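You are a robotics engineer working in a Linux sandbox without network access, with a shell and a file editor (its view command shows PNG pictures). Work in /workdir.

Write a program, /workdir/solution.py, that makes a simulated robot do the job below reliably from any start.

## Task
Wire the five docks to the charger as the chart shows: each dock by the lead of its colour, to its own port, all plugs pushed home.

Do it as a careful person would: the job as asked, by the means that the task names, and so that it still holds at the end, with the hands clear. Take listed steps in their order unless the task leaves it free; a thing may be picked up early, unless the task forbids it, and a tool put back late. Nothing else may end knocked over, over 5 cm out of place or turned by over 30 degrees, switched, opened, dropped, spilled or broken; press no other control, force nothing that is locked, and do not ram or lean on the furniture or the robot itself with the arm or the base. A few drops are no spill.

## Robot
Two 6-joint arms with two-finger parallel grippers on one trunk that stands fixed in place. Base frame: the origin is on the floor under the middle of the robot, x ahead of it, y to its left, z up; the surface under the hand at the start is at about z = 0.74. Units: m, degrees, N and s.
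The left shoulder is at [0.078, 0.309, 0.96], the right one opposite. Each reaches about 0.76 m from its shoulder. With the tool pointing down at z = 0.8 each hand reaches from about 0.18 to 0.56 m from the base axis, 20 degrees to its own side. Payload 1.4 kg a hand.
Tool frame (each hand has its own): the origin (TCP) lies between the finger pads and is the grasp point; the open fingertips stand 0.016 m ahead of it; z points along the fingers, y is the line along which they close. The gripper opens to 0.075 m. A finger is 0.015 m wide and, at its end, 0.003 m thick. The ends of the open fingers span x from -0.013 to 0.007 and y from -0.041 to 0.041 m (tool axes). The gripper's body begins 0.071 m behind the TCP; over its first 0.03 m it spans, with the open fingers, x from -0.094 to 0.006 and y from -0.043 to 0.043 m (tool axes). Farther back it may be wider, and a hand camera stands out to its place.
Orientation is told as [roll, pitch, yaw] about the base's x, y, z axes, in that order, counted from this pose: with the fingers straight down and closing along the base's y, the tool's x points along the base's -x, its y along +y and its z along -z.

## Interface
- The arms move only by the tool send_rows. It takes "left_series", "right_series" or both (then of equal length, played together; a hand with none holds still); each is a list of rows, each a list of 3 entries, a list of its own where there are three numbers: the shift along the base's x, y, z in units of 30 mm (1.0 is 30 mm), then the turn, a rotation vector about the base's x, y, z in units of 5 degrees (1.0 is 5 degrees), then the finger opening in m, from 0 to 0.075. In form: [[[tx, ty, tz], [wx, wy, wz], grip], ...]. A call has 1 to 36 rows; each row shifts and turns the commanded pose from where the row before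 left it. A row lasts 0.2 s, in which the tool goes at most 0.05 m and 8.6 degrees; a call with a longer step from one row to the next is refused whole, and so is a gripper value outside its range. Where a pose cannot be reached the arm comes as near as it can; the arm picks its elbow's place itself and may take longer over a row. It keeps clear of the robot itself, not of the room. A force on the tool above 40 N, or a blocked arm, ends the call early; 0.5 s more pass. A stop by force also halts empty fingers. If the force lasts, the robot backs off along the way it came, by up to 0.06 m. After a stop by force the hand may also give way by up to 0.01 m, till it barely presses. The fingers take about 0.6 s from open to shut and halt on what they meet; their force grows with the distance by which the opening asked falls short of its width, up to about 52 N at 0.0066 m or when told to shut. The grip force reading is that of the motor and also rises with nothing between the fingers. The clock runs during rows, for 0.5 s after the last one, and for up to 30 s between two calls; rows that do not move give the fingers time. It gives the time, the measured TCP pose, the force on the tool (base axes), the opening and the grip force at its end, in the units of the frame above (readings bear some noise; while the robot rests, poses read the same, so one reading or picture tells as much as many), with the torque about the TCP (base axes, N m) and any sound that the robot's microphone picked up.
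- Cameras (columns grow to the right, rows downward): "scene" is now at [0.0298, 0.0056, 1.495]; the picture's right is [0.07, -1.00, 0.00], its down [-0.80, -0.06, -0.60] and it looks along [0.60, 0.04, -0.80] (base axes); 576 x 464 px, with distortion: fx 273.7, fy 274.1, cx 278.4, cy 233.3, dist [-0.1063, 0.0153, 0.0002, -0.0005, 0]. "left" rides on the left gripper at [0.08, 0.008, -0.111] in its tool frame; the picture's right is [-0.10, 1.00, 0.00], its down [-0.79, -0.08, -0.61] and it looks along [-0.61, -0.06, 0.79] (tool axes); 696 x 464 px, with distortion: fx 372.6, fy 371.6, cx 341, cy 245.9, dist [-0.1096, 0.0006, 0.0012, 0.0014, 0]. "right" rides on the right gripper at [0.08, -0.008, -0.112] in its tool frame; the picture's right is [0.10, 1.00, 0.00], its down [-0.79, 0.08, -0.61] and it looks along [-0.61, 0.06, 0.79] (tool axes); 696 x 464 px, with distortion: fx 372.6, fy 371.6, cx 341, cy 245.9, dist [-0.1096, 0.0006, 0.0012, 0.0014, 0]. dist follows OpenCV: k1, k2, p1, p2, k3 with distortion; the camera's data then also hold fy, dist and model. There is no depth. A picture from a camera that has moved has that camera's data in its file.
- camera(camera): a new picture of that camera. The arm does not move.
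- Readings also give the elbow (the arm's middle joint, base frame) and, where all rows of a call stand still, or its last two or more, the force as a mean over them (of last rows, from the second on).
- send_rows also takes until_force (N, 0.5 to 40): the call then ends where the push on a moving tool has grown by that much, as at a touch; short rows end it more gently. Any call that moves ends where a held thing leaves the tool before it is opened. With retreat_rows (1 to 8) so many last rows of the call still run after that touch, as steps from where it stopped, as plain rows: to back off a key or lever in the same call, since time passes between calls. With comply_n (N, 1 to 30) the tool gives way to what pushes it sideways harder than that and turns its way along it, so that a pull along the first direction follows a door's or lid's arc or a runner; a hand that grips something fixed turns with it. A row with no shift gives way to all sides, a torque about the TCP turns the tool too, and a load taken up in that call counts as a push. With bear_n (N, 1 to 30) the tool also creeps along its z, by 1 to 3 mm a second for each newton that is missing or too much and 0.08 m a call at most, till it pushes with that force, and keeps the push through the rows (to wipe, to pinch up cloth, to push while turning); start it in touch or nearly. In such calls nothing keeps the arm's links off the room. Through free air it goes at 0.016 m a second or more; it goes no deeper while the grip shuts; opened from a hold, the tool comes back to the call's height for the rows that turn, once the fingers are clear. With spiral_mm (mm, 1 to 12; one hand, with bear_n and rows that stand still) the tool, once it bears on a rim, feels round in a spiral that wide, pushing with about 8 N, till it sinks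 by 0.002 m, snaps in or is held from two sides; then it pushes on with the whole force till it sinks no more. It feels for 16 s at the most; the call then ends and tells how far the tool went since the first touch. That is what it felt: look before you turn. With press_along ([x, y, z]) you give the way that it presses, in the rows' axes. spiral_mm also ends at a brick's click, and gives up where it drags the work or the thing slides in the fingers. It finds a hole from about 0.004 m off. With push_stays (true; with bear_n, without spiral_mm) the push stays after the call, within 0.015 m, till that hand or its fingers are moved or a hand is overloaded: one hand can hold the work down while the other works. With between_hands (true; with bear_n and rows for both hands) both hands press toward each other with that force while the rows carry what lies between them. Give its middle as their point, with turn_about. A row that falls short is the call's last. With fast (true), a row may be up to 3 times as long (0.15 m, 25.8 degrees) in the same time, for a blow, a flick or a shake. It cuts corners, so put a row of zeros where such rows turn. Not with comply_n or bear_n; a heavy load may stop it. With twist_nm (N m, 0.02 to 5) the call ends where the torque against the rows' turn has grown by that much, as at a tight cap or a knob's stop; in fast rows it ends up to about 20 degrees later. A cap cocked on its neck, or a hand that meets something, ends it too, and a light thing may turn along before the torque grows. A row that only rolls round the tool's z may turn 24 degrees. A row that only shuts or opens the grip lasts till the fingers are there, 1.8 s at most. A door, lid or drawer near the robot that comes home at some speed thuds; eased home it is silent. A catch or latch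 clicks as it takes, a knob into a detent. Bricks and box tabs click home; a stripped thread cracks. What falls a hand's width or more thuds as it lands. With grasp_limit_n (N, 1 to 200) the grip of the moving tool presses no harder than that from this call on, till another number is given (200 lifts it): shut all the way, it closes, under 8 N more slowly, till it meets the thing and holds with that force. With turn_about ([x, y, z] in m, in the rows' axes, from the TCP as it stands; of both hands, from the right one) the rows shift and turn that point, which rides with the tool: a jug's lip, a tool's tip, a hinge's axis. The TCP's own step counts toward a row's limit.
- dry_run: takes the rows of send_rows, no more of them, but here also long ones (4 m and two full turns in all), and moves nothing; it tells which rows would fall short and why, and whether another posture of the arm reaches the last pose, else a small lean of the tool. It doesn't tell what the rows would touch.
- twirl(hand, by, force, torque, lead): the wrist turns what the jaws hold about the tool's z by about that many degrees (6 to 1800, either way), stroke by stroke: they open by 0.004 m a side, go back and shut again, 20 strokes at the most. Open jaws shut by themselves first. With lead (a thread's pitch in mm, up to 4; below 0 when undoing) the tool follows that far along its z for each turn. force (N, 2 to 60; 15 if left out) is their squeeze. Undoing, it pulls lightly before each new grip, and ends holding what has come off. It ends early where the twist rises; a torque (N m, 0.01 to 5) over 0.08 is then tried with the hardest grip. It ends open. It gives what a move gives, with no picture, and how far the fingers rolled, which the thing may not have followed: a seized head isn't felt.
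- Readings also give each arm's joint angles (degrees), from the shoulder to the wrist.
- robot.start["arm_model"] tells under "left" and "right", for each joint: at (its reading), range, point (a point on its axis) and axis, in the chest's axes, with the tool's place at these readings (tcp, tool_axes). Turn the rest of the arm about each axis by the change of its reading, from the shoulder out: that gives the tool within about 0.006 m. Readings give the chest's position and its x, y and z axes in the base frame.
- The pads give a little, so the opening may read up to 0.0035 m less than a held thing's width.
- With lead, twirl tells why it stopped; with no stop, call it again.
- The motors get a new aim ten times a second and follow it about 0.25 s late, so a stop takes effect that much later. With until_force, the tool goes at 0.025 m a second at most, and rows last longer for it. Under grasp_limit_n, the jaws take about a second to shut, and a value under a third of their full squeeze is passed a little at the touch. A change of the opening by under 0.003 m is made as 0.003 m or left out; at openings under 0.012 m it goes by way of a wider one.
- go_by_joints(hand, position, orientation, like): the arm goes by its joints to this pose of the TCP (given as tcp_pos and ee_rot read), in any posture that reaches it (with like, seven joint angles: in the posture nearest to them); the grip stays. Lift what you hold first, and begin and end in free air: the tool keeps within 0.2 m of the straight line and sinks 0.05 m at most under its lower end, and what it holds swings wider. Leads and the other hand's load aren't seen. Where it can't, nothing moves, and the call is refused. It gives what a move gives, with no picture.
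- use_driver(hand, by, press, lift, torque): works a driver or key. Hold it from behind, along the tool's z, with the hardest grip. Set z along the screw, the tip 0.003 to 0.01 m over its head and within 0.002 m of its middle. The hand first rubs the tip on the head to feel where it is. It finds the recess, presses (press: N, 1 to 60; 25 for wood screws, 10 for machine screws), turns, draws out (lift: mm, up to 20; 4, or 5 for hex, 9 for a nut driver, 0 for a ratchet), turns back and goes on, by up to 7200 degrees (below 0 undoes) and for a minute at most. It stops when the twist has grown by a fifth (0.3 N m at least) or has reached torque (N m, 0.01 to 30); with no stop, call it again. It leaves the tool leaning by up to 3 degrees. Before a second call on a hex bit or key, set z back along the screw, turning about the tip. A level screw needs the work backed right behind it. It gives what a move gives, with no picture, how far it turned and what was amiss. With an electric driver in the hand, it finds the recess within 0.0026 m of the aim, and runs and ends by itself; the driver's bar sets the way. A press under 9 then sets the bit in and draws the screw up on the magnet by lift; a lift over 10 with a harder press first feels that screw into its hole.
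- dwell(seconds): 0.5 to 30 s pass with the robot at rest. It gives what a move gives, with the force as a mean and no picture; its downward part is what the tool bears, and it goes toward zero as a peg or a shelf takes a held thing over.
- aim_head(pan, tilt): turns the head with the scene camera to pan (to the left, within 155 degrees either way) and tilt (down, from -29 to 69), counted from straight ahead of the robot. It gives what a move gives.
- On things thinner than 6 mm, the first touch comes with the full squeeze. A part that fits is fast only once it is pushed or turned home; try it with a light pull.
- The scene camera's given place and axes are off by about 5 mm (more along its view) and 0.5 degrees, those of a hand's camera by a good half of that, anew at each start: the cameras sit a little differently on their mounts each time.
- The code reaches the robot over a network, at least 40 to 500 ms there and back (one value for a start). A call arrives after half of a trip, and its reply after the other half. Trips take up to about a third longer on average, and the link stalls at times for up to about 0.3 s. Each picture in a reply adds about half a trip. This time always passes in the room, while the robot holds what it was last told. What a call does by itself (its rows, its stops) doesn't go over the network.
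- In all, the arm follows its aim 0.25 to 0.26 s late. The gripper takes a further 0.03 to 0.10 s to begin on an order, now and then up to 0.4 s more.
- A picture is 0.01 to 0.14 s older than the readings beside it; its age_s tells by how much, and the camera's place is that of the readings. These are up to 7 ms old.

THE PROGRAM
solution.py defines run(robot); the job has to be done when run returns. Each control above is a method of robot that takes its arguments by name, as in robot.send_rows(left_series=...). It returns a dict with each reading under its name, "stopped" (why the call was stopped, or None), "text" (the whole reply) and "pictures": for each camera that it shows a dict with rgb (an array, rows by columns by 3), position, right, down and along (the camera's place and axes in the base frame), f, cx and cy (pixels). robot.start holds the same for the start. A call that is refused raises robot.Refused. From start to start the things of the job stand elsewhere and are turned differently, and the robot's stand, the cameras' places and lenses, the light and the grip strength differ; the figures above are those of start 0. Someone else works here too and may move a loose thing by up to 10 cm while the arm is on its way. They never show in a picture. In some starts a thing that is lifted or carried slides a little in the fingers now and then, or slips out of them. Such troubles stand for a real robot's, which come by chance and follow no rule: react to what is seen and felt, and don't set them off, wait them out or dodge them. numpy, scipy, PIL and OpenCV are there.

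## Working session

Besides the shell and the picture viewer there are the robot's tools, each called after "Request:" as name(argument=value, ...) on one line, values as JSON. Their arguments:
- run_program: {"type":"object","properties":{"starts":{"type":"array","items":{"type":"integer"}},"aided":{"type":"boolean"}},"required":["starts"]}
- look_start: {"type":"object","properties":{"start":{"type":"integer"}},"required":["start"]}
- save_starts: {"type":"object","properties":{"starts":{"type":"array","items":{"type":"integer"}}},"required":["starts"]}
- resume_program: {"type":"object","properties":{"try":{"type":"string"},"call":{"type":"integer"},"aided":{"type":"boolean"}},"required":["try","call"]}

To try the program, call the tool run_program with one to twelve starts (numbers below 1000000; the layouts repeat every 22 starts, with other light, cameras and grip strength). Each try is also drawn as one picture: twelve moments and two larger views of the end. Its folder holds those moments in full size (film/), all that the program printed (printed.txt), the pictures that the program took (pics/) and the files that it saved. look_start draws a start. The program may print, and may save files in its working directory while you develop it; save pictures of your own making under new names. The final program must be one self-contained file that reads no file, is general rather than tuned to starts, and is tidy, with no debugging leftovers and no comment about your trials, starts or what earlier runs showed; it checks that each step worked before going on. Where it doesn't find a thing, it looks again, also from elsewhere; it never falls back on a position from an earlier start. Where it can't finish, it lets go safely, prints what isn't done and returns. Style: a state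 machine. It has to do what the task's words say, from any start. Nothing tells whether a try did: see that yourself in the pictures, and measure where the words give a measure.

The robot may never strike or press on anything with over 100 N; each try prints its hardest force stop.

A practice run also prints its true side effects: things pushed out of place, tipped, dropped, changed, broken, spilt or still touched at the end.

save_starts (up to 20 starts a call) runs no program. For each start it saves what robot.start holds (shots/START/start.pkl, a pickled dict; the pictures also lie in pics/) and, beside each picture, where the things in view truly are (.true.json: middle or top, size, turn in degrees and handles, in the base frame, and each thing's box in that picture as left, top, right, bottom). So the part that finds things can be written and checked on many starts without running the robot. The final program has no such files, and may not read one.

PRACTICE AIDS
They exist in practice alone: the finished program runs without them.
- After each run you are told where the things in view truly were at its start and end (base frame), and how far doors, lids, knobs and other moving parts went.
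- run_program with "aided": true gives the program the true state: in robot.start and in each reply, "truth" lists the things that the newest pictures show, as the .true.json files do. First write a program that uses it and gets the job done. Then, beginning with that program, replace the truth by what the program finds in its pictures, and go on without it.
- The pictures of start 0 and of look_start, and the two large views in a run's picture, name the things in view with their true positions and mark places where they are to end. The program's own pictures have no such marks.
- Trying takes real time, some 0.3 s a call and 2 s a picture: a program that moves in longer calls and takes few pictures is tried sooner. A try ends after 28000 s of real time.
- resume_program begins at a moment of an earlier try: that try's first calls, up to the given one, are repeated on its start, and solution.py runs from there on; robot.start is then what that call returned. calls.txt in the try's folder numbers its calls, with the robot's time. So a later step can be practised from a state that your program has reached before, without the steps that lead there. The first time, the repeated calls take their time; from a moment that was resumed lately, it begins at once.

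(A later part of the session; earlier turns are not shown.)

```bash
cd /workdir; python3 dev/brief.py 067_start427 | head -70 | cut -c1-260
```

```text
 socket err 2.1 [6, 7, 8, 7, 7, 6, 8, 8, 7, 6] chart True [1.09 0.97 0.28]
Rs #63 at [0.32 -0.273] yaw -89 w 11.9 grip right -12 flip stage [0.36 -0.24] -45 low 0.01 0.0121
Rs #75 at [0.361 -0.242] yaw -46 w 12.0 grip right 43 low 0.02 0.0121 align#85 [-0.5 -0.1] push *snap
Ys #95 at [0.262 -0.272] yaw -89 w 12.4 grip right -12 flip stage [0.36 -0.24] -45 low 0.01 0.0121
Ys #107 at [0.362 -0.242] yaw -45 w 12.2 ttilt -1 grip right 43 low 0.02 0.0121 STOP r12 r 60 N !! SETBACK the right arm stopped: r12 r 60 N recover#116 *thud, thud *thud, thud, thud
Ys #123 notseen near [0.36 -0.24] true [0.112, -0.276, 0.015] notseen near [0.36 -0.24] true [0.112, -0.276, 0.015] search#127 tug#127 !! SETBACK no piece of the cord of Ys can be taken recover#131
Ys #133 notseen near [0.36 -0.24] true [0.112, -0.276, 0.015] notseen near [0.36 -0.24] true [0.112, -0.276, 0.015] search#137 notseen near [0.33 -0.5] true [0.112, -0.276, 0.015] notseen near [0.33 -0.3] true [0.112, -0.276, 0.015] notseen near [0.33 -0.1] tr
Ys #157 notseen near [0.36 -0.24] true [0.112, -0.276, 0.015] notseen near [0.36 -0.24] true [0.112, -0.276, 0.015] search#161 tug#161 !! SETBACK no piece of the cord of Ys can be taken recover#165
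Ys #167 notseen near [0.36 -0.24] true [0.112, -0.276, 0.015] notseen near [0.36 -0.24] true [0.112, -0.276, 0.015] search#171 notseen near [0.33 -0.5] true [0.112, -0.276, 0.015] notseen near [0.33 -0.3] true [0.112, -0.276, 0.015] notseen near [0.33 -0.1] tr
Ys #191 notseen near [0.36 -0.24] true [0.112, -0.276, 0.015] notseen near [0.36 -0.24] true [0.112, -0.276, 0.015] search#195 tug#195 !! SETBACK no piece of the cord of Ys can be taken recover#199
Ys #201 notseen near [0.36 -0.24] true [0.112, -0.276, 0.015] notseen near [0.36 -0.24] true [0.112, -0.276, 0.015] search#205 notseen near [0.33 -0.5] true [0.112, -0.276, 0.015] notseen near [0.33 -0.3] true [0.112, -0.276, 0.015] notseen near [0.33 -0.1] tr
Ys #225 notseen near [0.36 -0.24] true [0.111, -0.276, 0.015] notseen near [0.36 -0.24] true [0.111, -0.276, 0.015] search#229 tug#229 !! SETBACK no piece of the cord of Ys can be taken recover#233
Ys #235 notseen near [0.36 -0.24] true [0.111, -0.276, 0.015] notseen near [0.36 -0.24] true [0.111, -0.276, 0.015] search#239 notseen near [0.33 -0.5] true [0.111, -0.276, 0.015] notseen near [0.33 -0.3] true [0.111, -0.276, 0.015] notseen near [0.33 -0.1] tr
Ys #259 notseen near [0.36 -0.24] true [0.111, -0.276, 0.015] notseen near [0.36 -0.24] true [0.111, -0.276, 0.015] search#263 tug#263 !! SETBACK no piece of the cord of Ys can be taken recover#267
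Ys #269 notseen near [0.36 -0.24] true [0.111, -0.276, 0.015] notseen near [0.36 -0.24] true [0.111, -0.276, 0.015] search#273 notseen near [0.33 -0.5] true [0.111, -0.276, 0.015] notseen near [0.33 -0.3] true [0.111, -0.276, 0.015] notseen near [0.33 -0.1] tr
Ys #293 notseen near [0.36 -0.24] true [0.111, -0.276, 0.015] notseen near [0.36 -0.24] true [0.111, -0.276, 0.015] search#297 tug#297 !! SETBACK no piece of the cord of Ys can be taken recover#301
Ys #303 notseen near [0.36 -0.24] true [0.111, -0.276, 0.015] notseen near [0.36 -0.24] true [0.111, -0.276, 0.015] search#307 notseen near [0.33 -0.5] true [0.111, -0.276, 0.015] notseen near [0.33 -0.3] true [0.111, -0.276, 0.015] notseen near [0.33 -0.1] tr
Ys #327 notseen near [0.36 -0.24] true [0.111, -0.276, 0.015] notseen near [0.36 -0.24] true [0.111, -0.276, 0.015] search#331 tug#331 !! SETBACK no piece of the cord of Ys can be taken recover#335
Ys #337 notseen near [0.36 -0.24] true [0.111, -0.276, 0.015] notseen near [0.36 -0.24] true [0.111, -0.276, 0.015] search#341 notseen near [0.33 -0.5] true [0.111, -0.276, 0.015] notseen near [0.33 -0.3] true [0.111, -0.276, 0.015] notseen near [0.33 -0.1] tr
Ps #361 at [0.386 -0.271] yaw -89 w 12.2 grip left 48 stage [0.36 -0.24] -45 land [1 -1.3 3.6] fixed low 0.02 0.0121
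Ps #375 at [0.36 -0.259] yaw -65 w 12.4 grip right 43 low 0.02 0.0121 align#386 [-0 -0.1] push [-0.2 0.5] STOP r11 r the arm was blocked *snap
Gf #399 notseen near [0.25 0.31] true [0.076, 0.26, 0.006] notseen near [0.25 0.31] true [0.076, 0.26, 0.006] search#403 notseen near [0.33 -0.5] true [0.076, 0.26, 0.006] notseen near [0.33 -0.3] true [0.076, 0.26, 0.006] notseen near [0.33 -0.1] true [0.076,
Gf #423 notseen near [0.25 0.31] true [0.076, 0.26, 0.006] notseen near [0.25 0.31] true [0.076, 0.26, 0.006] search#427 tug#427 !! SETBACK no piece of the cord of Gf can be taken recover#431
Gf #433 notseen near [0.25 0.31] true [0.076, 0.26, 0.006] notseen near [0.25 0.31] true [0.076, 0.26, 0.006] search#437 notseen near [0.33 -0.5] true [0.076, 0.26, 0.006] notseen near [0.33 -0.3] true [0.076, 0.26, 0.006] notseen near [0.33 -0.1] true [0.076,
Gf #457 notseen near [0.25 0.31] true [0.076, 0.26, 0.006] notseen near [0.25 0.31] true [0.076, 0.26, 0.006] search#461 tug#461 !! SETBACK no piece of the cord of Gf can be taken recover#465
Gf #467 notseen near [0.25 0.31] true [0.076, 0.26, 0.006] notseen near [0.25 0.31] true [0.076, 0.26, 0.006] search#471 notseen near [0.33 -0.5] true [0.076, 0.26, 0.006] notseen near [0.33 -0.3] true [0.076, 0.26, 0.006] notseen near [0.33 -0.1] true [0.076,
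Gf #491 notseen near [0.25 0.31] true [0.076, 0.26, 0.006] notseen near [0.25 0.31] true [0.076, 0.26, 0.006] search#495 tug#495 !! SETBACK no piece of the cord of Gf can be taken recover#499
Gf #501 notseen near [0.25 0.31] true [0.076, 0.26, 0.006] notseen near [0.25 0.31] true [0.076, 0.26, 0.006] search#505 notseen near [0.33 -0.5] true [0.076, 0.26, 0.006] notseen near [0.33 -0.3] true [0.076, 0.26, 0.006] notseen near [0.33 -0.1] true [0.076,
Gf #525 notseen near [0.25 0.31] true [0.076, 0.26, 0.006] notseen near [0.25 0.31] true [0.076, 0.26, 0.006] search#529 tug#529 !! SETBACK no piece of the cord of Gf can be taken recover#533
Gf #535 notseen near [0.25 0.31] true [0.076, 0.26, 0.006] notseen near [0.25 0.31] true [0.076, 0.26, 0.006] search#539 notseen near [0.33 -0.5] true [0.076, 0.26, 0.006] notseen near [0.33 -0.3] true [0.076, 0.26, 0.006] notseen near [0.33 -0.1] true [0.076,
Gf #559 notseen near [0.25 0.31] true [0.076, 0.26, 0.006] notseen near [0.25 0.31] true [0.076, 0.26, 0.006] search#563 tug#563 !! SETBACK no piece of the cord of Gf can be taken recover#567
Gf #569 notseen near [0.25 0.31] true [0.076, 0.26, 0.006] notseen near [0.25 0.31] true [0.076, 0.26, 0.006] search#573 notseen near [0.33 -0.5] true [0.076, 0.26, 0.006] notseen near [0.33 -0.3] true [0.076, 0.26, 0.006] notseen near [0.33 -0.1] true [0.076,
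Gf #593 notseen near [0.25 0.31] true [0.076, 0.26, 0.006] notseen near [0.25 0.31] true [0.076, 0.26, 0.006] search#597 tug#597 !! SETBACK no piece of the cord of Gf can be taken recover#601
Gf #603 notseen near [0.25 0.31] true [0.076, 0.26, 0.006] notseen near [0.25 0.31] true [0.076, 0.26, 0.006] search#607 notseen near [0.33 -0.5] true [0.076, 0.26, 0.006] notseen near [0.33 -0.3] true [0.076, 0.26, 0.006] notseen near [0.33 -0.1] true [0.076,
Gf #627 notseen near [0.25 0.31] true [0.076, 0.26, 0.006] notseen near [0.25 0.31] true [0.076, 0.26, 0.006] search#631 tug#631 !! SETBACK no piece of the cord of Gf can be taken recover#635
Gf #637 notseen near [0.25 0.31] true [0.076, 0.26, 0.006] notseen near [0.25 0.31] true [0.076, 0.26, 0.006] search#641 notseen near [0.33 -0.5] true [0.076, 0.26, 0.006] notseen near [0.33 -0.3] true [0.076, 0.26, 0.006] notseen near [0.33 -0.1] true [0.076,
Gf #661 notseen near [0.25 0.31] true [0.076, 0.26, 0.006] notseen near [0.25 0.31] true [0.076, 0.26, 0.006] search#665 tug#665 !! SETBACK no piece of the cord of Gf can be taken recover#669
Bf #671 at [0.291 0.365] yaw 98 w 15.8 grip left 0 stage [0.315 0.6] 60 tow low 0.01 0.0161
Rf #685 at [0.339 0.01] yaw 88 w 16.2 FLANKED grip left 0 flip stage [0.39 -0.03] 60 low 0.01 0.0161
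Rf #698 at [0.393 -0.028] yaw 60 w 16.0 ttilt -3 h13 grip right 43 low 0.02 0.0161 align#709 [-0.4 -0.1] push *snap
Pf #719 at [0.381 0.224] yaw 94 w 16.5 grip right 43 low 0.05 0.0161 align#730 [-0.4 0.1] push *snap
Bs #740 at [0.289 0.125] yaw -85 w 12.3 grip left 43 low 0.02 0.0121 align#750 [-5 -1.9] [0.3 -0.4] push *snap
Bf #763 at [0.313 0.615] yaw 18 w 16.7 grip left 43 low 0.04 0.0161 align#773 [2.3 -2.4] [0.4 1.1] [2.5 -2.1] [-1.8 -0.1] [-0 1] push STOP r12 l the arm was blocked STOP r11 l the arm was blocked *snap
Gs #800 notseen near [0.22 -0.17] true [0.191, 0.603, 0.005] notseen near [0.22 -0.17] true [0.191, 0.603, 0.005] notseen near [0.22 -0.17] true [0.191, 0.603, 0.005] notseen near [0.22 -0.17] true [0.191, 0.603, 0.005] search#809 notseen near [0.33 -0.5] true
Gs #834 notseen near [0.22 -0.17] true [0.191, 0.603, 0.005] notseen near [0.22 -0.17] true [0.191, 0.603, 0.005] notseen near [0.22 -0.17] true [0.191, 0.603, 0.005] notseen near [0.22 -0.17] true [0.191, 0.603, 0.005] search#843 tug#843 !! SETBACK no piece o
Gs #854 notseen near [0.22 -0.17] true [0.191, 0.603, 0.005] notseen near [0.22 -0.17] true [0.191, 0.603, 0.005] notseen near [0.22 -0.17] true [0.191, 0.603, 0.005] notseen near [0.22 -0.17] true [0.191, 0.603, 0.005] search#863 notseen near [0.33 -0.5] true
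Gs #888 notseen near [0.22 -0.17] true [0.191, 0.603, 0.005] notseen near [0.22 -0.17] true [0.191, 0.603, 0.005] notseen near [0.22 -0.17] true [0.191, 0.603, 0.005] notseen near [0.22 -0.17] true [0.191, 0.603, 0.005] search#897 tug#897 !! SETBACK no piece o
Gs #908 notseen near [0.22 -0.17] true [0.191, 0.603, 0.005] notseen near [0.22 -0.17] true [0.191, 0.603, 0.005] notseen near [0.22 -0.17] true [0.191, 0.603, 0.005] notseen near [0.22 -0.17] true [0.191, 0.603, 0.005] search#917 notseen near [0.33 -0.5] true
Gs #942 notseen near [0.22 -0.17] true [0.191, 0.603, 0.005] notseen near [0.22 -0.17] true [0.191, 0.603, 0.005] notseen near [0.22 -0.17] true [0.191, 0.603, 0.005] notseen near [0.22 -0.17] true [0.191, 0.603, 0.005] search#951 tug#951 !! SETBACK no piece o
Gs #962 notseen near [0.22 -0.17] true [0.191, 0.603, 0.005] notseen near [0.22 -0.17] true [0.191, 0.603, 0.005] notseen near [0.22 -0.17] true [0.191, 0.603, 0.005] notseen near [0.22 -0.17] true [0.191, 0.603, 0.005] search#971 notseen near [0.33 -0.5] true
Gs #996 notseen near [0.22 -0.17] true [0.191, 0.603, 0.005] notseen near [0.22 -0.17] true [0.191, 0.603, 0.005] notseen near [0.22 -0.17] true [0.191, 0.603, 0.005] notseen near [0.22 -0.17] true [0.191, 0.603, 0.005] search#1005 tug#1005 !! SETBACK no piece
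Gs #1016 notseen near [0.22 -0.17] true [0.191, 0.603, 0.005] notseen near [0.22 -0.17] true [0.191, 0.603, 0.005] notseen near [0.22 -0.17] true [0.191, 0.603, 0.005] notseen near [0.22 -0.17] true [0.191, 0.603, 0.005] search#1025 notseen near [0.33 -0.5] tr
Gs #1050 notseen near [0.22 -0.17] true [0.191, 0.603, 0.005] notseen near [0.22 -0.17] true [0.191, 0.603, 0.005] notseen near [0.22 -0.17] true [0.191, 0.603, 0.005] notseen near [0.22 -0.17] true [0.191, 0.603, 0.005] search#1059 tug#1059 !! SETBACK no piec
Gs #1070 notseen near [0.22 -0.17] true [0.191, 0.603, 0.005] notseen near [0.22 -0.17] true [0.191, 0.603, 0.005] notseen near [0.22 -0.17] true [0.191, 0.603, 0.005] notseen near [0.22 -0.17] true [0.191, 0.603, 0.005] search#1079 notseen near [0.33 -0.5] tr
Gs #1104 notseen near [0.22 -0.17] true [0.191, 0.603, 0.005] notseen near [0.22 -0.17] true [0.191, 0.603, 0.005] notseen near [0.22 -0.17] true [0.191, 0.603, 0.005] notseen near [0.22 -0.17] true [0.191, 0.603, 0.005] search#1113 tug#1113 !! SETBACK no piec
Gs #1124 notseen near [0.22 -0.17] true [0.191, 0.603, 0.005] notseen near [0.22 -0.17] true [0.191, 0.603, 0.005] notseen near [0.22 -0.17] true [0.191, 0.603, 0.005] notseen near [0.22 -0.17] true [0.191, 0.603, 0.005] search#1133 notseen near [0.33 -0.5] tr
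Gs #1158 notseen near [0.22 -0.17] true [0.191, 0.603, 0.005] notseen near [0.22 -0.17] true [0.191, 0.603, 0.005] notseen near [0.22 -0.17] true [0.191, 0.603, 0.005] notseen near [0.22 -0.17] true [0.191, 0.603, 0.005] search#1167 tug#1167 !! SETBACK no piec
Gs #1178 notseen near [0.22 -0.17] true [0.191, 0.603, 0.005] notseen near [0.22 -0.17] true [0.191, 0.603, 0.005] notseen near [0.22 -0.17] true [0.191, 0.603, 0.005] notseen near [0.22 -0.17] true [0.191, 0.603, 0.005] search#1187 notseen near [0.33 -0.5] tr
Gs #1212 notseen near [0.22 -0.17] true [0.191, 0.603, 0.005] notseen near [0.22 -0.17] true [0.191, 0.603, 0.005] notseen near [0.22 -0.17] true [0.191, 0.603, 0.005] notseen near [0.22 -0.17] true [0.191, 0.603, 0.005] search#1221 tug#1221 !! SETBACK no piec
Yf #1232 notseen near [0.22 0.21] true [0.162, -0.238, 0.008] notseen near [0.22 0.21] true [0.162, -0.238, 0.008] search#1236 notseen near [0.33 -0.5] true [0.162, -0.238, 0.008] notseen near [0.33 -0.3] true [0.162, -0.238, 0.008] notseen near [0.33 -0.1] tr
Yf #1261 notseen near [0.22 0.21] true [0.162, -0.238, 0.008] notseen near [0.22 0.21] true [0.162, -0.238, 0.008] search#1265 tug#1265 !! SETBACK no piece of the cord of Yf can be taken recover#1274
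Yf #1276 notseen near [0.22 0.21] true [0.162, -0.238, 0.008] notseen near [0.22 0.21] true [0.162, -0.238, 0.008] search#1280 notseen near [0.33 -0.5] true [0.162, -0.238, 0.008] notseen near [0.33 -0.3] true [0.162, -0.238, 0.008] notseen near [0.33 -0.1] tr
Yf #1305 notseen near [0.22 0.21] true [0.162, -0.238, 0.008] notseen near [0.22 0.21] true [0.162, -0.239, 0.008] search#1309 tug#1309 !! SETBACK no piece of the cord of Yf can be taken recover#1318 TIME LIMIT END calls 1318 sim 3009 real 6116 cpu 156 setback
```

View /workdir/runs/067_start427/film.png

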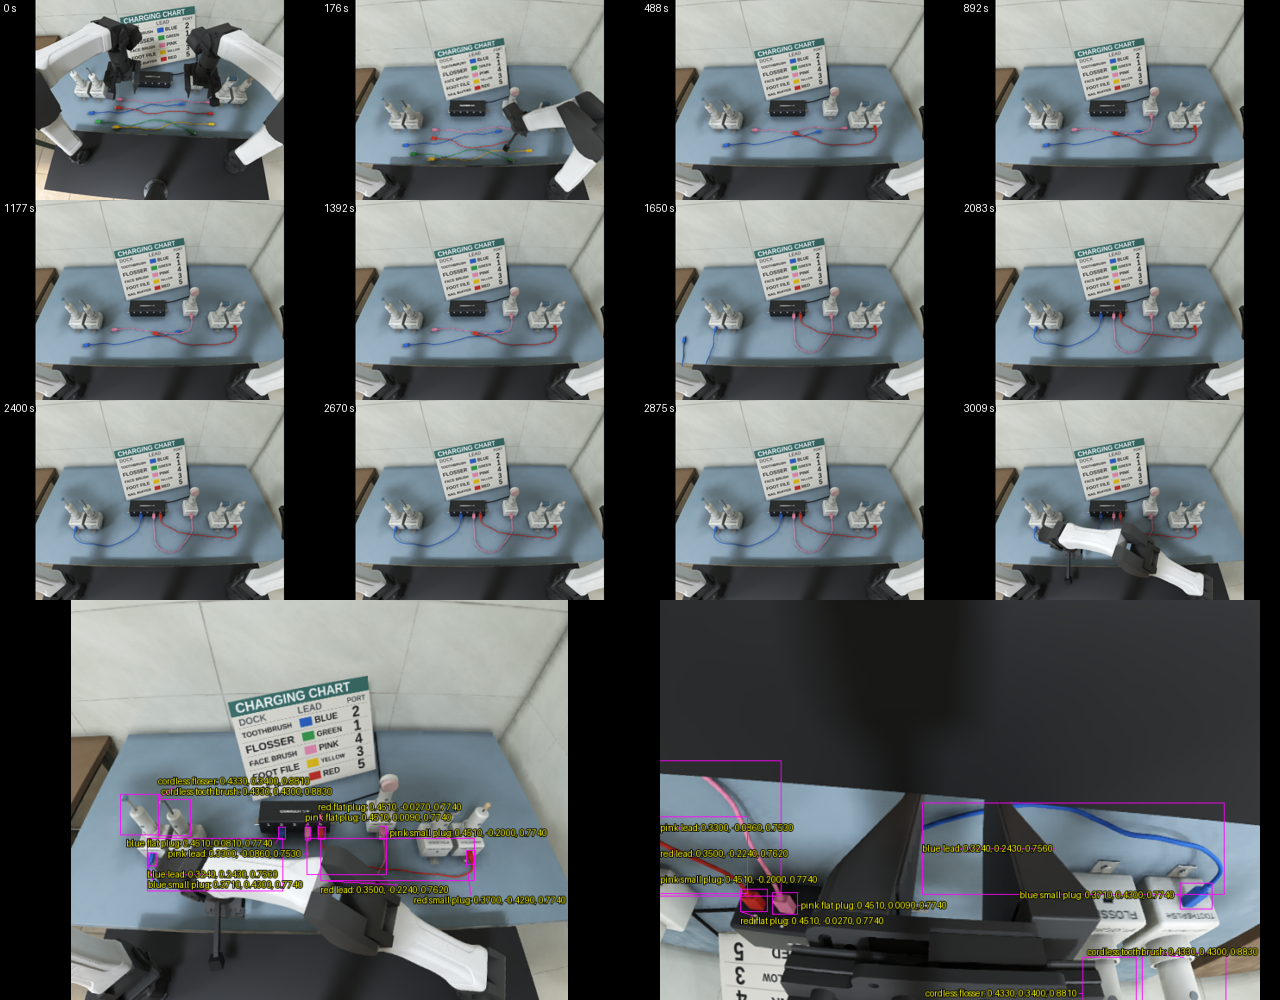

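```bash
cd /workdir && sed -n 95,122p runs/067_start427/calls.txt | cut -c1-220; grep -n "" runs/067_start427/say.txt | sed -n 1,60p | cut -c1-250; ls runs/067_start427/pics | grep png | sed -n 30,60p | tr '\n' ' '; cat tmp/hv.py; cat src/p2_arm.py
```

```text
95 204.8 s camera
96 209.4 s send_rows
97 209.6 s camera
98 213.8 s send_rows
99 215.9 s send_rows
100 216.1 s camera
101 218.8 s send_rows
102 220.5 s send_rows
103 222.6 s send_rows
104 225.9 s send_rows
105 228.2 s send_rows
106 229.8 s send_rows
107 231.8 s send_rows
108 238.3 s send_rows
109 238.5 s camera
110 242.2 s send_rows
111 244.4 s send_rows
112 244.6 s camera
113 247.4 s send_rows
114 249.1 s send_rows
115 251.2 s send_rows
116 254.3 s send_rows
117 255.2 s go_by_joints
118 258.6 s send_rows
119 260.9 s send_rows
120 262.9 s send_rows
121 265.0 s send_rows
122 268.9 s send_rows
1:-- find_layout #0 t=0 
2:-- measure_sockets #4 t=10 
3:socket err 2.1 [6, 7, 8, 7, 7, 6, 8, 8, 7, 6]
4:-- read_chart #62 t=121 
5:    chart True [1.09 0.97 0.28]
6:-- choose #62 t=121 
7:-- locate #63 t=121 Rs
8:    at [ 0.32  -0.273] yaw -89 w 11.9 |err [1. 1. 0.] yaw -0 ttilt 0
9:-- plan #65 t=127 Rs
10:    grip right -12 flip  stage [ 0.36 -0.24] -45  
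11:-- grasp #65 t=127 Rs
12:    land [0.6 1.4 0.2] 
13:    low 0.01 at [ 0.32  -0.273] yaw -89 w 13.0 |err [  2.  -3. -42.] yaw 0 ttilt 0 width 0.0121
14:-- set_aside #71 t=147 Rs
15:-- locate #75 t=156 Rs
16:    at [ 0.361 -0.242] yaw -46 w 12.0 |err [ 1. -1.  0.] yaw -1 ttilt 0
17:-- plan #77 t=163 Rs
18:    grip right 43    
19:-- grasp #77 t=163 Rs
20:    land [ 0.9 -0.5  0.3] 
21:    low 0.02 at [ 0.361 -0.242] yaw -46 w 13.0 |err [  1.  -1. -41.] yaw 0 ttilt 0 width 0.0121
22:-- carry #83 t=176 Rs
23:    hold #85 0.09 [11.3  0.3  3.7] lp 45 tilt -2 true -1
24:-- align #85 t=180 Rs
25:    hold #88 0.08 [11.4  0.3  3.7] lp 44 tilt -0 true 1
26:      miss [-0.5 -0.1] true [1.  0.  0.4] shift [0.3 0.8] score 0.71
27:-- push #88 t=185 Rs
28:HEARD snap
29:-- release #90 t=196 Rs
30:-- choose #93 t=201 Rs
31:-- locate #95 t=204 Ys
32:    at [ 0.262 -0.272] yaw -89 w 12.4 |err [0. 1. 0.] yaw 1 ttilt 0
33:-- plan #97 t=209 Ys
34:    grip right -12 flip  stage [ 0.36 -0.24] -45  
35:-- grasp #97 t=209 Ys
36:    land [-0.6  0.9  0.4] 
37:    low 0.01 at [ 0.261 -0.271] yaw -89 w 13.0 |err [ -1.   0. -40.] yaw 1 ttilt 0 width 0.0121
38:-- set_aside #103 t=223 Ys
39:-- locate #107 t=232 Ys
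40:    at [ 0.362 -0.242] yaw -45 w 12.2 |err [ 1.  1. -1.] yaw -1 ttilt -1
41:-- plan #109 t=238 Ys
42:    grip right 43    
43:-- grasp #109 t=238 Ys
44:    land [-1.4 -1.2 -0.1] 
45:    low 0.02 at [ 0.362 -0.242] yaw -46 w 13.0 |err [  1.   1. -40.] yaw 0 ttilt -1 h13 width 0.0121
46:-- carry #115 t=251 Ys
47:STOP stopped in row 12 (right hand): the force on the tool passed its limit at 60 N (the readings are from after the stop) (hand on the robot's body); the commanded pose is now the measured one
48:!! SETBACK the right arm stopped: stopped in row 12 (right hand): the force on the tool passed its limit at 60 N (the readings are from after the stop) (hand on the robot's body); the commanded pose is now the measured one
49:-- recover #116 t=254 Ys
50:HEARD thud, thud
51:HEARD thud, thud, thud
52:-- choose #121 t=265 Ys
53:-- locate #123 t=269 Ys
54:    notseen near [ 0.36 -0.24] true [0.112, -0.276, 0.015]
55:    notseen near [ 0.36 -0.24] true [0.112, -0.276, 0.015]
56:-- search #127 t=277 Ys
57:-- tug #127 t=277 Ys
58:!! SETBACK no piece of the cord of the yellow lead's dock plug can be taken
59:-- recover #131 t=282 Ys
60:-- choose #131 t=282 Ys
072_right.png 075_right.png 077_right.png 080_scene.png 082_right.png 086_right.png 097_right.png 1000_right.png 1002_right.png 1005_left.png 1007_left.png 1009_scene.png 1011_left.png 1013_left.png 1016_right.png 1018_right.png 101_right.png 1020_right.png 1022_right.png 1024_right.png 1027_left.png 1029_left.png 1031_left.png 1034_right.png 1036_right.png 1039_left.png 1041_left.png 1043_scene.png 1045_left.png 1047_left.png 1050_right.png # hv.py COLS RUN:n,n  head views nearest to these calls, cropped
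exec(open('/workdir/dev/data.py').read())
import os; TOP,BOT=map(int,os.environ.get("ROWS","195,365").split(",")); ims=[];lab=[]
for arg in sys.argv[2:]:
  run,ns=arg.split(':')
  H=[r for r in pickle.load(open(f'/workdir/runs/{run}/log.pkl','rb'))['log'] if r['what']=='head']
  if '-' in ns:
    a,b=map(int,ns.split('-')); rs=[r for r in H if a<=r['n']<=b]
  else: rs=[min(H,key=lambda r:abs(r['n']-int(n))) for n in ns.split(',')]
  for r in rs:
    im=cv2.imdecode(r['view']['rgb'],1)[...,::-1]
    ims.append(cv2.resize(im[TOP:BOT,0:576],None,fx=1.5,fy=1.5,interpolation=cv2.INTER_CUBIC)); lab.append('%s %d'%(run[4:],r['n']))
sheet(ims,int(sys.argv[1]),'/workdir/tmp/a.png',lab)


class View:
    """One picture with its lens and the place it was taken from."""

    def __init__(self, picture):
        self.rgb = np.asarray(picture["rgb"])
        self.lens = np.array([[picture["f"], 0, picture["cx"]],
                              [0, picture.get("fy", picture["f"]), picture["cy"]], [0, 0, 1.0]])
        self.dist = np.array(picture.get("dist", np.zeros(5)), float)
        axes = np.transpose([picture["right"], picture["down"], picture["along"]])
        self.told = np.array(picture["position"], float), Rotation.from_matrix(axes).as_matrix()
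        self.origin, self.axes = self.told

    def pixels(self, local):
        """Pixels of points in camera axes; points well out of view land far outside."""
        depth = np.maximum(local[..., 2], 1e-4)
        x, y = local[..., 0] / depth, local[..., 1] / depth
        r = np.minimum(x * x + y * y, 2.5)
        k1, k2, p1, p2, k3 = self.dist
        gain = 1 + r * (k1 + r * (k2 + r * k3))
        x0, y0 = np.clip(x, -2, 2), np.clip(y, -2, 2)
        bent = np.stack([x * gain + 2 * p1 * x0 * y0 + p2 * (r + 2 * x0 * x0),
                         y * gain + 2 * p2 * x0 * y0 + p1 * (r + 2 * y0 * y0)], -1)
        return bent * np.diag(self.lens)[:2] + self.lens[:2, 2]

    def project(self, points):
        return self.pixels((points - self.origin) @ self.axes)

    def sees(self, points, border=0):
        uv = self.project(points)
        return ((uv >= border) & (uv <= np.array(self.rgb.shape[1::-1]) - 1 - border)).all(-1)

    def rays(self, uv):
        uv = np.asarray(uv, float)
        flat = cv2.undistortPointsIter(uv.reshape(-1, 1, 2), self.lens, self.dist, None, None,
                                       (cv2.TERM_CRITERIA_COUNT, 25, 0)).reshape(uv.shape)
        return np.concatenate([flat, np.ones(uv.shape[:-1] + (1,))], -1) @ self.axes.T

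    def on_plane(self, uv, axis, value):
        rays = self.rays(uv)
        return self.origin + rays * ((value - self.origin[axis]) / rays[..., axis])[..., None]

    def sample(self, image, points, smooth=cv2.INTER_LINEAR):
        """The image at a grid of points in space; zero where they are out of view."""
        uv = np.clip(self.project(points), -1e4, 1e4).astype(np.float32)
        return cv2.remap(image, uv[..., 0], uv[..., 1], smooth)


# ----------------------------------------------------------------------------
# One arm: where its hand truly is, and how to move it in spite of soft joints.
# ----------------------------------------------------------------------------

OPEN = 0.075
OFFSET, SHIFT, MOUNT_TURN, MOUNT_SHIFT, PLAY, SAG = (
    slice(0, 6), slice(6, 9), slice(9, 12), slice(12, 15), slice(15, 21), slice(21, 27))
MODEL_PRIOR = np.r_[np.zeros(15), DEG * np.array([.22, .06, .03, 0, .1, 0]),
                    0, .0015, .002, .006, .002, 0]
MODEL_DOUBT = np.r_[DEG * np.array([1, 1.5, 1.5, 4, 4, 4]), [.03] * 3, [.5 * DEG] * 3, [.003] * 3,
                    DEG * np.array([.08, .05, .04, .04, .08, .04]),
                    1e-5, .0007, .001, .002, .002, 1e-5]
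SOFTNESS = np.array([.0135, .014, .015, .107, .105, .1])    # radians per newton metre
PLAY_WIDTH = 0.2 * DEG


class Arm:
    def __init__(self, robot, side):
        self.robot, self.side = robot, side
        chest = np.array([0, 0, round(robot.start["chest position"][2], 3)])
        self.linkage = Linkage(robot.start["arm_model"][side], chest)
        self.friction = Friction()
        self.model = MODEL_PRIOR.copy()
        tcp, axes = self.linkage.start
        origin, camera = View(robot.start["pictures"][side]).told
        self.mount = (origin - tcp) @ axes, axes.T @ camera
        self.q = self.command = self.linkage.inverse(tcp, axes)[0]
        self.slack = np.zeros(6)
        self.grip = OPEN
        self.reply = robot.start
        self.heard = []
        self.adrift = False

    # -- the calibrated model

    def true_pose(self, q, slack, model=None, load=None):
        model = self.model if model is None else model
        load = self.linkage.weight_torque(q) if load is None else load
        tcp, axes, _, _ = self.linkage.forward(
            q + model[OFFSET] - model[PLAY] * slack + model[SAG] * load)
        return tcp + model[SHIFT], axes

    def camera_in_tool(self, model=None):
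        model = self.model if model is None else model
        return self.mount[0] + model[MOUNT_SHIFT], spin(model[MOUNT_TURN]) @ self.mount[1]

    def camera_pose(self, tcp, axes, model=None):
        origin, camera = self.camera_in_tool(model)
        return tcp + axes @ origin, axes @ camera

    def joints_for(self, tcp, axes):
        """Motor angles (play left aside) for a true pose, and their margin."""
        q, margin = self.linkage.inverse(tcp - self.model[SHIFT], axes)
        motors = q - self.model[OFFSET] - self.model[SAG] * self.linkage.weight_torque(q)
        limits = self.linkage.limits
        return motors, np.minimum(margin, np.minimum(motors - limits[:, 0], limits[:, 1] - motors).min(-1))

    @property
    def pose(self):
        return self.true_pose(self.q, self.slack)

    @property
    def width(self):
        return self.reply[self.side + "_width"]

    def look(self):
        view = View(self.robot.camera(camera=self.side)["pictures"][self.side])
        axes = view.told[1] @ self.mount[1].T
        self.note(self.linkage.inverse(view.told[0] - axes @ self.mount[0], axes)[0])
        view.arm, view.q, view.slack, view.width = self, self.q, self.slack, self.width
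        return self.place(view)

    def place(self, view):
        view.tool = self.true_pose(view.q, view.slack)
        view.origin, view.axes = self.camera_pose(*view.tool)
        return view

    # -- moving

    def note(self, q):
        self.slack = np.clip(self.slack + (q - self.q) / PLAY_WIDTH, -1, 1)
        self.q = q

    def read(self, reply):
        self.reply = reply
        axes = Rotation.from_euler("xyz", reply[self.side + "_ee_rot"], degrees=True).as_matrix()
        self.note(self.linkage.inverse(np.array(reply[self.side + "_tcp_pos"]), axes @ turn(1, np.pi))[0])

    def send(self, commands, hold):
        """Plays joint commands as rows; returns why the robot stopped, or None."""
        commands = np.vstack([self.command, commands])
        tcp, axes, _, _ = self.linkage.forward(commands)
        rows = []
        for k in range(1, len(commands)):
            shift, twist = tcp[k] - tcp[k - 1], spin_between(axes[k], axes[k - 1]) / DEG
            n = int(max(length(shift) / 0.049, length(twist) / 8.5)) + 1
            rows += [[(shift / 0.03 / n).tolist(), (twist / 5 / n).tolist(), self.grip]] * n
        rows += [[[0, 0, 0], [0, 0, 0], self.grip]] * hold
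        self.command = commands[-1]
        for part in np.array_split(np.arange(len(rows)), (len(rows) + 35) // 36):
            reply = self.robot.send_rows(**{self.side + "_series": [rows[k] for k in part]})
            self.adrift |= bool(reply["stopped"]) or "out of reach" in reply["text"]
            if reply.get("heard"):
                self.heard.append(str(reply["heard"]))
            if reply["stopped"]:
                break
        return reply

    def follow(self, tcp, axes, force=None, hold=2, free=True):
        """Follows true poses, one a row, leading each joint by its friction.

        force: one push per row (newtons, base axes) and the point where it acts.
        """
        links, margin = self.joints_for(tcp, axes)
        if margin.min() < 0.5 * DEG:
            raise Setback("a pose is out of reach")
        loads = self.linkage.weight_torque(links)
        play = self.model[PLAY]
        start = self.q
        target, link = self.q.copy(), self.q - play * self.slack
        middle = self.friction.lag(loads[0], 0)
        lead = np.clip((self.command - self.q - middle) / (self.friction.lag(loads[0], 1) - middle), -.6, .6)
        way, turned, commands = np.zeros(6), self.q.copy(), []
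        for wanted, load in zip(links, loads):
            moves = abs(wanted - link) > np.where(np.sign(wanted - link) == way, 0, 0.08 * DEG)
            new_way = np.where(moves, np.sign(wanted - link), way)
            turned = np.where(new_way != way, target, turned)
            link = np.where(moves, wanted, link)
            target = np.where(moves, wanted + play * new_way, target)
            way = new_way
            commands.append(target + self.friction.lag(load, np.where(way != 0, way, lead * 0.5)))
        commands = np.array(commands)
        if force is not None:
            pushes, point = force
            _, _, points, hinges = self.linkage.forward(links)
            levers = np.cross(hinges, point - self.model[SHIFT] - points)
            commands += apply(levers, pushes) * SOFTNESS
        reply = self.send(commands, hold)
        self.note(turned)
        self.read(reply)
        if reply["stopped"]:
            self.command = self.q.copy()
        elif free and force is None and hold >= 2 and not self.adrift:
            settled = (self.q - turned) * way > 0.7 * DEG
            self.friction.learn(loads[-1], way * settled, self.command - self.q, length(self.q - start))
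        return reply["stopped"]

    def settle(self):
        """In free air after a stop: makes the robot's command known again."""
        if self.adrift:
            reply, q = self.reply, self.q
            self.read(self.robot.go_by_joints(
                hand=self.side, position=list(reply[self.side + "_tcp_pos"]),
                orientation=list(reply[self.side + "_ee_rot"]), like=list(reply[self.side + "_joint angles"])))
            self.command, self.adrift = q, False

    @staticmethod
    def sweep(poses, step, twist, ease=True):
        """Rows through a list of poses, slowing down at the end."""
        legs = [(a, b[0] - a[0], spin_between(b[1], a[1])) for a, b in zip(poses, poses[1:])]
        spans = np.array([max(length(d) / step, length(w) / twist, 1e-6) for _, d, w in legs])
        total = spans.sum()
        tail = [gap for gap in (0.85, 0.3, 0.08) if gap < total * 0.8] if ease else []
        run = total - (tail[0] if tail else 0)
        marks = np.r_[np.linspace(0, run, int(np.ceil(run)) + 1)[1:], total - np.array(tail[1:] + [0] * bool(tail))]
        tcp, axes = [], []
        for mark in marks:
            k = min(np.searchsorted(np.cumsum(spans), mark - 1e-9), len(legs) - 1)
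            (p, a), d, w = legs[k]
            part = (mark - spans[:k].sum()) / spans[k]
            tcp.append(p + d * part)
            axes.append(spin(w * part) @ a)
        return np.array(tcp), np.array(axes)

    def move(self, *poses, step=0.03, twist=6.5 * DEG, hold=2, free=True):
        self.travel(*self.sweep([self.pose, *poses], step, twist), hold=hold, free=free)

    def travel(self, tcp, axes, **options):
        stop = self.follow(tcp, axes, **options)
        if stop:
            raise Setback(f"the {self.side} arm stopped: {stop}")

    def rise(self, height):
        """Lifts the hand from wherever it is, as straight as the joints' limits allow."""
        q, commands = self.q, []
        for _ in range(4):
            tcp, _, points, hinges = self.linkage.forward(q)
            rates = np.hstack([np.cross(hinges, tcp - points), 0.05 * hinges]).T
            room = (self.linkage.limits - q[:, None]) * 0.5 + [0.2 * DEG, -0.2 * DEG]
            q = q + lsq_linear(rates, np.r_[EZ * height / 4, 0, 0, 0], room.clip(-8 * DEG, 8 * DEG).T).x
            commands.append(q + self.friction.lag(self.linkage.weight_torque(q), np.sign(q - self.q)))
        reply = self.send(np.array(commands), 2)
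        self.read(reply)
        if reply["stopped"]:
            self.command = self.q.copy()

    def set_grip(self, opening, rows=3):
        self.grip = float(np.clip(opening, 0, OPEN))
        reply = self.send(np.empty((0, 6)), rows)
        self.read(reply)
        if reply["stopped"]:
            self.command = self.q.copy()
```

```bash
cd /workdir && cat src/p6_plan.py
```

```text
# ----------------------------------------------------------------------------
# Room to move: clearances, routes, grips and places to set a plug down.
# ----------------------------------------------------------------------------

PUSH_PITCH = 43 * DEG                           # keeps the hand off both the table and the socket's face
PITCH_RANGE = np.array([35, 53]) * DEG
MOST_LEAN = 38 * DEG                            # how far the hand can roll with a plug on the table
PUSH_REACH = 0.38                               # an arm pushes badly farther to the side of its shoulder
HOVER = 0.055
SPREAD = 0.012                                  # how much wider than a thing the fingers open
LEASH = 0.43                                    # how far apart the ends of a cord may be taken
CRUISE = TABLE + 0.085                          # takes the fingers over the cords of seated plugs
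STAGES = np.stack(np.meshgrid(np.arange(0.21, 0.62, 0.015), np.arange(-0.72, 0.721, 0.03), [LYING],
                              indexing="ij"), -1)[:, :, 0]
HEADINGS = np.arange(-180, 180, 15) * DEG
FINGER_SECTIONS = [(.002, .012, .003), (-.010, .007, .005), (.002, -.004, .009), (-.020, -.008, .010),
                   (-.002, -.025, .017), (-.035, -.025, .017), (-.005, -.05, .024), (-.035, -.05, .024),
                   (-.06, -.055, .024)]         # tool x, tool z, thickness
PALM = ([(x, y, -.086, .017) for x in (-.079, -.044, -.009) for y in (-.04, -.014, .014, .04)]
        + [(x, y, z, .007) for x in (-.087, -.001) for y in (-.05, .05) for z in (-.078, -.094)]
        + [(-.044, 0, -.125, .035), (-.044, 0, -.166, .04), (.08, 0, -.111, .022), (.04, 0, -.115, .012)])
TRUNK = np.array([[[-.3, -.48, 0], [.17, .48, .852]], [[-.1, -.06, 0], [.08, .06, 1.6]],
                  [[0, .23, 0], [.135, .38, 1.0]], [[0, -.38, 0], [.135, -.23, 1.0]]])


def hand_spheres(opening):
    fingers = [(x, side * (opening + t) / 2, z, t / 2) for x, z, t in FINGER_SECTIONS for side in (-1, 1)]
    spheres = np.array(fingers + PALM)
    return spheres[:, :3], spheres[:, 3]


def gap(points, radii, boxes):
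    """The least distance between any of some spheres (last but one axis) and some boxes."""
    least = np.full(points.shape[:-2], np.inf)
    for low, high in boxes:
        outside = np.maximum(np.maximum(low - points, points - high), 0)
        least = np.minimum(least, (length(outside) - radii).min(-1))
    return least


def box(point, low, high):
    return np.array([point + low, point + high])


def fixture_boxes(feet):
    """Boxes round the charger, the docks, what stands in them, the chart and all past the table's ends."""
    *docks, charger = feet
    boxes = [box(charger, -CHARGER * [0, .5, 0], CHARGER * [1, .5, 1]),
             box(charger, [0.02, -0.12, 0], [0.07, 0.12, 0.004]),
             box(charger, [0.075, -0.6, 0], [0.4, 0.6, 0.35]),
             box(charger, [-0.5, -1, 0], [0.2, -0.81, 1]), box(charger, [-0.5, 0.84, 0], [0.2, 1, 0.35])]
    for foot in docks:
        boxes += [box(foot, -DOCK * [0, .5, 0], DOCK * [1, .5, 1]),
                  box(foot, [0.022, -0.025, 0], [0.072, 0.025, 0.245]),
                  box(foot, [-0.02, -0.01, 0], [0, 0.01, 0.009])]
    return boxes


def room(arm, tcp, axes, opening, boxes):
    """Clearance of the hand and forearm at true poses; below zero also where out of reach."""
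    tcp, axes = np.broadcast_arrays(tcp[..., None], axes)
    shape, tcp, axes = tcp.shape[:-2], tcp[..., 0].reshape(-1, 3), axes.reshape(-1, 3, 3)
    q, margin = arm.joints_for(tcp, axes)
    result, fine = np.full(len(q), -1.0), margin > 2.5 * DEG
    centres, radii = hand_spheres(opening)
    read_tcp, read_axes, joints, hinges = arm.linkage.forward(q[fine])
    hand = tcp[fine, None] + centres @ np.swapaxes(axes[fine], 1, 2)
    forearm = joints[:, None, 3] + np.array([0, .2, .4])[:, None] * (joints[:, None, 2] - joints[:, None, 3])
    motor = joints[:, None, 4] - 0.065 * hinges[:, None, 4]
    own = gap(read_tcp[:, None] + centres @ np.swapaxes(read_axes, 1, 2), radii, TRUNK)
    result[fine] = np.min([gap(hand, radii, boxes), gap(forearm, 0.05, boxes), gap(motor, 0.04, boxes),
                           np.where(own > 0, own + 0.02, -1),
                           (hand[..., 2] - radii)[:, -len(PALM):].min(1) - TABLE], 0)
    return result.reshape(shape)


def by_joints(arm, poses):
    """Rows through some poses with the joints moving evenly between them."""
    knots = np.array([arm.linkage.inverse(p - arm.model[SHIFT], a)[0] for p, a in poses])
    spans = [max(abs(b - a).max() / (6 * DEG), 1e-6) for a, b in zip(knots, knots[1:])]
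    spans = np.r_[0, np.cumsum(np.maximum(spans, length(np.diff([p for p, _ in poses], axis=0)) / 0.03))]
    total = spans[-1]
    marks = np.r_[np.linspace(0, total, int(total) + 3)[1:-1], total - np.array([.3, .08, 0]) * min(total / 2, 1)]
    tcp, axes, _, _ = arm.linkage.forward(np.stack([np.interp(marks, spans, q) for q in knots.T], -1))
    return tcp + arm.model[SHIFT], axes


def route(arm, goal, boxes, anchor=None, cruise=CRUISE):
    """Rows to a pose that keep clear of all, and within a cord's length of its anchor; or None."""
    start = arm.pose
    ends = [room(arm, *pose, arm.grip, boxes) for pose in (start, goal)]
    if ends[1] < 0:
        return None
    lifts = [EZ * up - EX * back for up in (0, 0.045, 0.09, 0.16, 0.24) for back in (0, 0.04, 0.09)]
    ways = sorted(itertools.product(lifts, repeat=2), key=lambda pair: length(pair[0]) + length(pair[1]))
    middle = np.array([0.33, (start[0][1] + goal[0][1]) / 2, 0.96]), tool_axes(0, 0)
    for wanted, detour, (rise, fall) in itertools.product((0.022, 0.008), ([], [middle]), ways):
        poses = [start, (start[0] + rise, start[1]), *detour, (goal[0] + fall, goal[1]), goal]
        for tcp, axes in (arm.sweep(poses, 0.03, 6.5 * DEG), by_joints(arm, poses)):
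            way_out, way_in = length(tcp - start[0]), length(tcp - goal[0])
            needed = np.minimum(wanted, np.minimum(ends[0] + way_out / 4, ends[1] + way_in / 4) - 0.003)
            floor = np.minimum(cruise, np.minimum(start[0][2] + way_out * 0.6, goal[0][2] + way_in * 0.6)) - 0.004
            taut = anchor is not None and length(tcp - anchor).max() > 0.01 + max(
                LEASH, length(start[0] - anchor), length(goal[0] - anchor))
            if ((tcp[:, 2] >= floor).all() and not taut
                    and arm.joints_for(tcp, axes)[1].min() > 0.6 * DEG
                    and abs(np.diff(arm.joints_for(tcp, axes)[0], axis=0)).max(initial=0) < 30 * DEG
                    and (room(arm, tcp, axes, arm.grip, boxes) >= needed).all()):
                return tcp, axes
    return None


class Grip:
    """A way to hold a lying plug by its sides: from behind or (flipped) from its tip."""

    def __init__(self, arm, pitch, roll=0.0, flipped=False):
        self.arm, self.pitch, self.roll, self.flipped = arm, pitch, roll, flipped
        self.steep = pitch < PITCH_RANGE[0]
        self.can_push = not self.steep and not flipped

    def pose(self, centre, yaw, tilt=0.0):
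        """The tool's pose; a steep grip takes the plug's upper part, above any cord beside it."""
        frame = turn(2, yaw + np.pi * self.flipped) @ turn(0, self.roll) @ turn(1, tilt if self.flipped else -tilt)
        axes = frame @ tool_axes(0, self.pitch)
        behind, low = 0.007 - 0.005 * self.pitch / PUSH_PITCH, 0.001 if self.steep or self.roll else 0.003
        return centre - frame @ [behind, 0, low] - axes @ FINGERTIP, axes

    def room(self, centre, yaw, boxes, opening=0.03, tilt=0.0):
        tcp, axes = self.pose(centre, yaw, tilt)
        return np.minimum(*(room(self.arm, tcp + EZ * up, axes, opening, boxes) for up in (0, HOVER)))

    def tipping(self, stage, sense, boxes):
        """The pose that tips a plug over from its side, and the way out from it; None without room."""
        tcp, axes = self.pose(stage.centre, stage.yaw)
        roll = spin(stage.axes[:, 0] * sense * 55 * DEG)
        tcp, axes, away = stage.centre + EZ * 0.003 + roll @ (tcp - stage.centre), roll @ axes, roll[:, 2]
        clear = room(self.arm, tcp + np.array([0 * EZ, EZ * 0.04, away * HOVER]), axes, 0.03, boxes).min() > 0.004
        return (tcp, axes, away) if clear else None

    def winding(self, centre, yaw):
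        """The hand's yaw, counted on past a half turn as the arm's joints add up to it."""
        base = bearing(centre - self.arm.linkage.base)
        return base + wrap(yaw + np.pi * self.flipped - base)


class Planner:
    """Chooses grips, and places on the table to set a plug down."""

    def __init__(self, arms, fixtures):
        self.arms, self.fixtures, self.maps = arms, fixtures, {}

    def open_grips(self, plug, boxes, roll=0.0):
        """The grips with room at a plug, the plainer ones first; failing those, grips that lean aside.

        The grips for pushing have the given roll.
        """
        plain = ([(pitch * DEG, roll) for pitch in (43, 38, 48)] + [(pitch * DEG, 0) for pitch in (0, 15, 28, -12)])
        leaning = [(pitch * DEG, side * 18 * DEG) for pitch in (0, 15, 28) for side in (-1, 1)]
        for choices in (plain, leaning):
            grips = [Grip(arm, *angles, flipped) for flipped in (False, True) for angles in choices
                     for arm in self.arms if not (flipped and angles[1] == roll != 0)]
            grips = [grip for grip in grips if grip.room(plug.centre, plug.yaw, boxes, plug.width + SPREAD) > 0.004]
            if grips:
                break
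        return grips

    def reach(self, grip):
        """At which stages and headings a grip has room."""
        key = grip.arm, grip.pitch, grip.roll
        if key not in self.maps:
            self.maps[key] = np.stack([Grip(*key).room(STAGES, yaw, self.fixtures) for yaw in HEADINGS], -1) > 0.008
        return np.roll(self.maps[key], len(HEADINGS) // 2 * grip.flipped, -1)

    def pushers(self, home):
        """The arms that can push a plug home there."""
        def fit(arm):
            return min(room(arm, *Grip(arm, pitch).pose(home.centre - EX * back, 0), 0.03, self.fixtures)
                       for pitch in PUSH_PITCH + np.array([-4, 4]) * DEG for back in (0, 0.022))
        near = [arm for arm in self.arms if abs(arm.linkage.base[1] - home.centre[1]) < PUSH_REACH]
        return [arm for arm in near if fit(arm) > 0] or [max(self.arms, key=fit)]

    def readiness(self, home, roll):
        """How surely a plug at each stage and heading can be taken in a grip for pushing it home."""
        return np.max([ndimage.uniform_filter(self.reach(Grip(arm, PUSH_PITCH, roll)) * 1.0, (3, 3, 5),
                                              mode=("constant", "constant", "wrap")) for arm in self.pushers(home)], 0)

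    def cheapest(self, grips, plug, anchor, cost, boxes, tip_sense=0):
        """The grip and the stage with the least cost, given one for each stage and heading; or None.

        A cord that is bent far round from its other end, the anchor, springs back or loops.
        """
        options, chord = [], bearing(plug.centre - anchor)
        unturned = wrap(plug.yaw - chord) - wrap(bearing(STAGES - anchor) - chord)[..., None]
        for grip in grips:
            turns = grip.winding(STAGES[..., None, :], HEADINGS) - grip.winding(plug.centre, plug.yaw)
            bend = abs(unturned + turns)
            total = cost + 0.04 * abs(turns) + 0.05 * (bend + abs(grip.pitch)) + 3 * (bend - 100 * DEG).clip(0)
            total = np.where(self.reach(grip) & (abs(turns) < 170 * DEG), total, np.inf)
            for at in zip(*np.unravel_index(np.argsort(total, None)[:200], total.shape)):
                stage = Plug(STAGES[at[:2]], HEADINGS[at[2]], plug.width)
                if (np.isfinite(total[at]) and grip.room(stage.centre, stage.yaw, boxes) > 0.006
                        and (not tip_sense or grip.tipping(stage, tip_sense, boxes))):
                    options.append((total[at], grip, stage))
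                    break
        return min(options, key=lambda option: option[0])[1:] if options else None
```

```bash
cd /workdir && cat dev/dbg.py; ls runs/067_start427 runs/067_start427/film; ROWS=150,400 python3 tmp/hv.py 2 067_start427:63,95,123,133
```

```text
import pickle, copy
np.set_printoptions(precision=4,suppress=True,linewidth=220)
def say(*a): print(*a,file=open('say.txt','a'))
class Rec:
    """robot wrapper: counts calls, keeps truth"""
    def __init__(s,robot): s.r=robot; s.start=robot.start; s.Refused=robot.Refused; s.n=0; s.clock=0; s.truth={}; s.log=[]; s.pics=[]
    def __getattr__(s,name):
        f=getattr(s.r,name)
        def g(**k):
            r=f(**k); s.n+=1; s.clock=r.get('clock',s.clock)
            for t in r.get('truth') or []: s.truth[t['name']]=t
            if r.get('stopped'): say('STOP',r['stopped'])
            if r.get('heard'): say('HEARD',r['heard'])
            return r
        return g
def tr(robot,name):
    t=robot.truth.get(name)
    if t: say('   truth',name,t['centre'],t['yaw'],t['tilt'])
    return t
def go(A,p,R,tag='go',**k):
    p=np.array(p,float); A.move((p,R),**k); rep(A,p,R,tag)
def rep(A,p,R,tag):
    pp,RR=A.pose; say(tag,A.side,'#%d'%A.robot.n,p,'err',((pp-p)*1e3).round(1),(spin_between(RR,R)/DEG).round(1),'F',A.reply[A.side+'_contact_force'],'w',A.width)
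def T(y,p,r=0): return tool_axes(y*DEG,p*DEG,r*DEG)
CAL0={'left': [-0.000715, -0.013241, 0.008592, -0.010227, 0.003539, -0.018569, 0.003173, -0.001595, 0.000231, -0.004638, -0.014363, -0.000589, 0.004551, 0.001162, 0.001274, 0.00384, 0.001396, 0.000524, 0.0, 0.001745, 0.0, -0.0, 0.001242, 0.000614, 0.005619, 0.000425, 0.0], 'right': [-0.001831, -0.015819, -0.002902, 0.088681, -0.005294, 0.072135, 0.028257, -0.003252, -0.004753, -3e-05, -0.010557, -0.000781, -9.1e-05, 0.002093, 0.001332, 0.00384, 0.001396, 0.000524, 0.0, 0.001745, 0.0, 0.0, 0.001738, 0.003448, 0.007808, -0.000311, 0.0]}
runs/067_start427:
calls.txt
film
film.png
log.pkl
pics
printed.txt
say.txt
solution.py

runs/067_start427/film:
00_0s.png
01_176s.png
02_488s.png
03_892s.png
04_1177s.png
05_1392s.png
06_1650s.png
07_2083s.png
08_2400s.png
09_2670s.png
10_2875s.png
11_3009s.png
```

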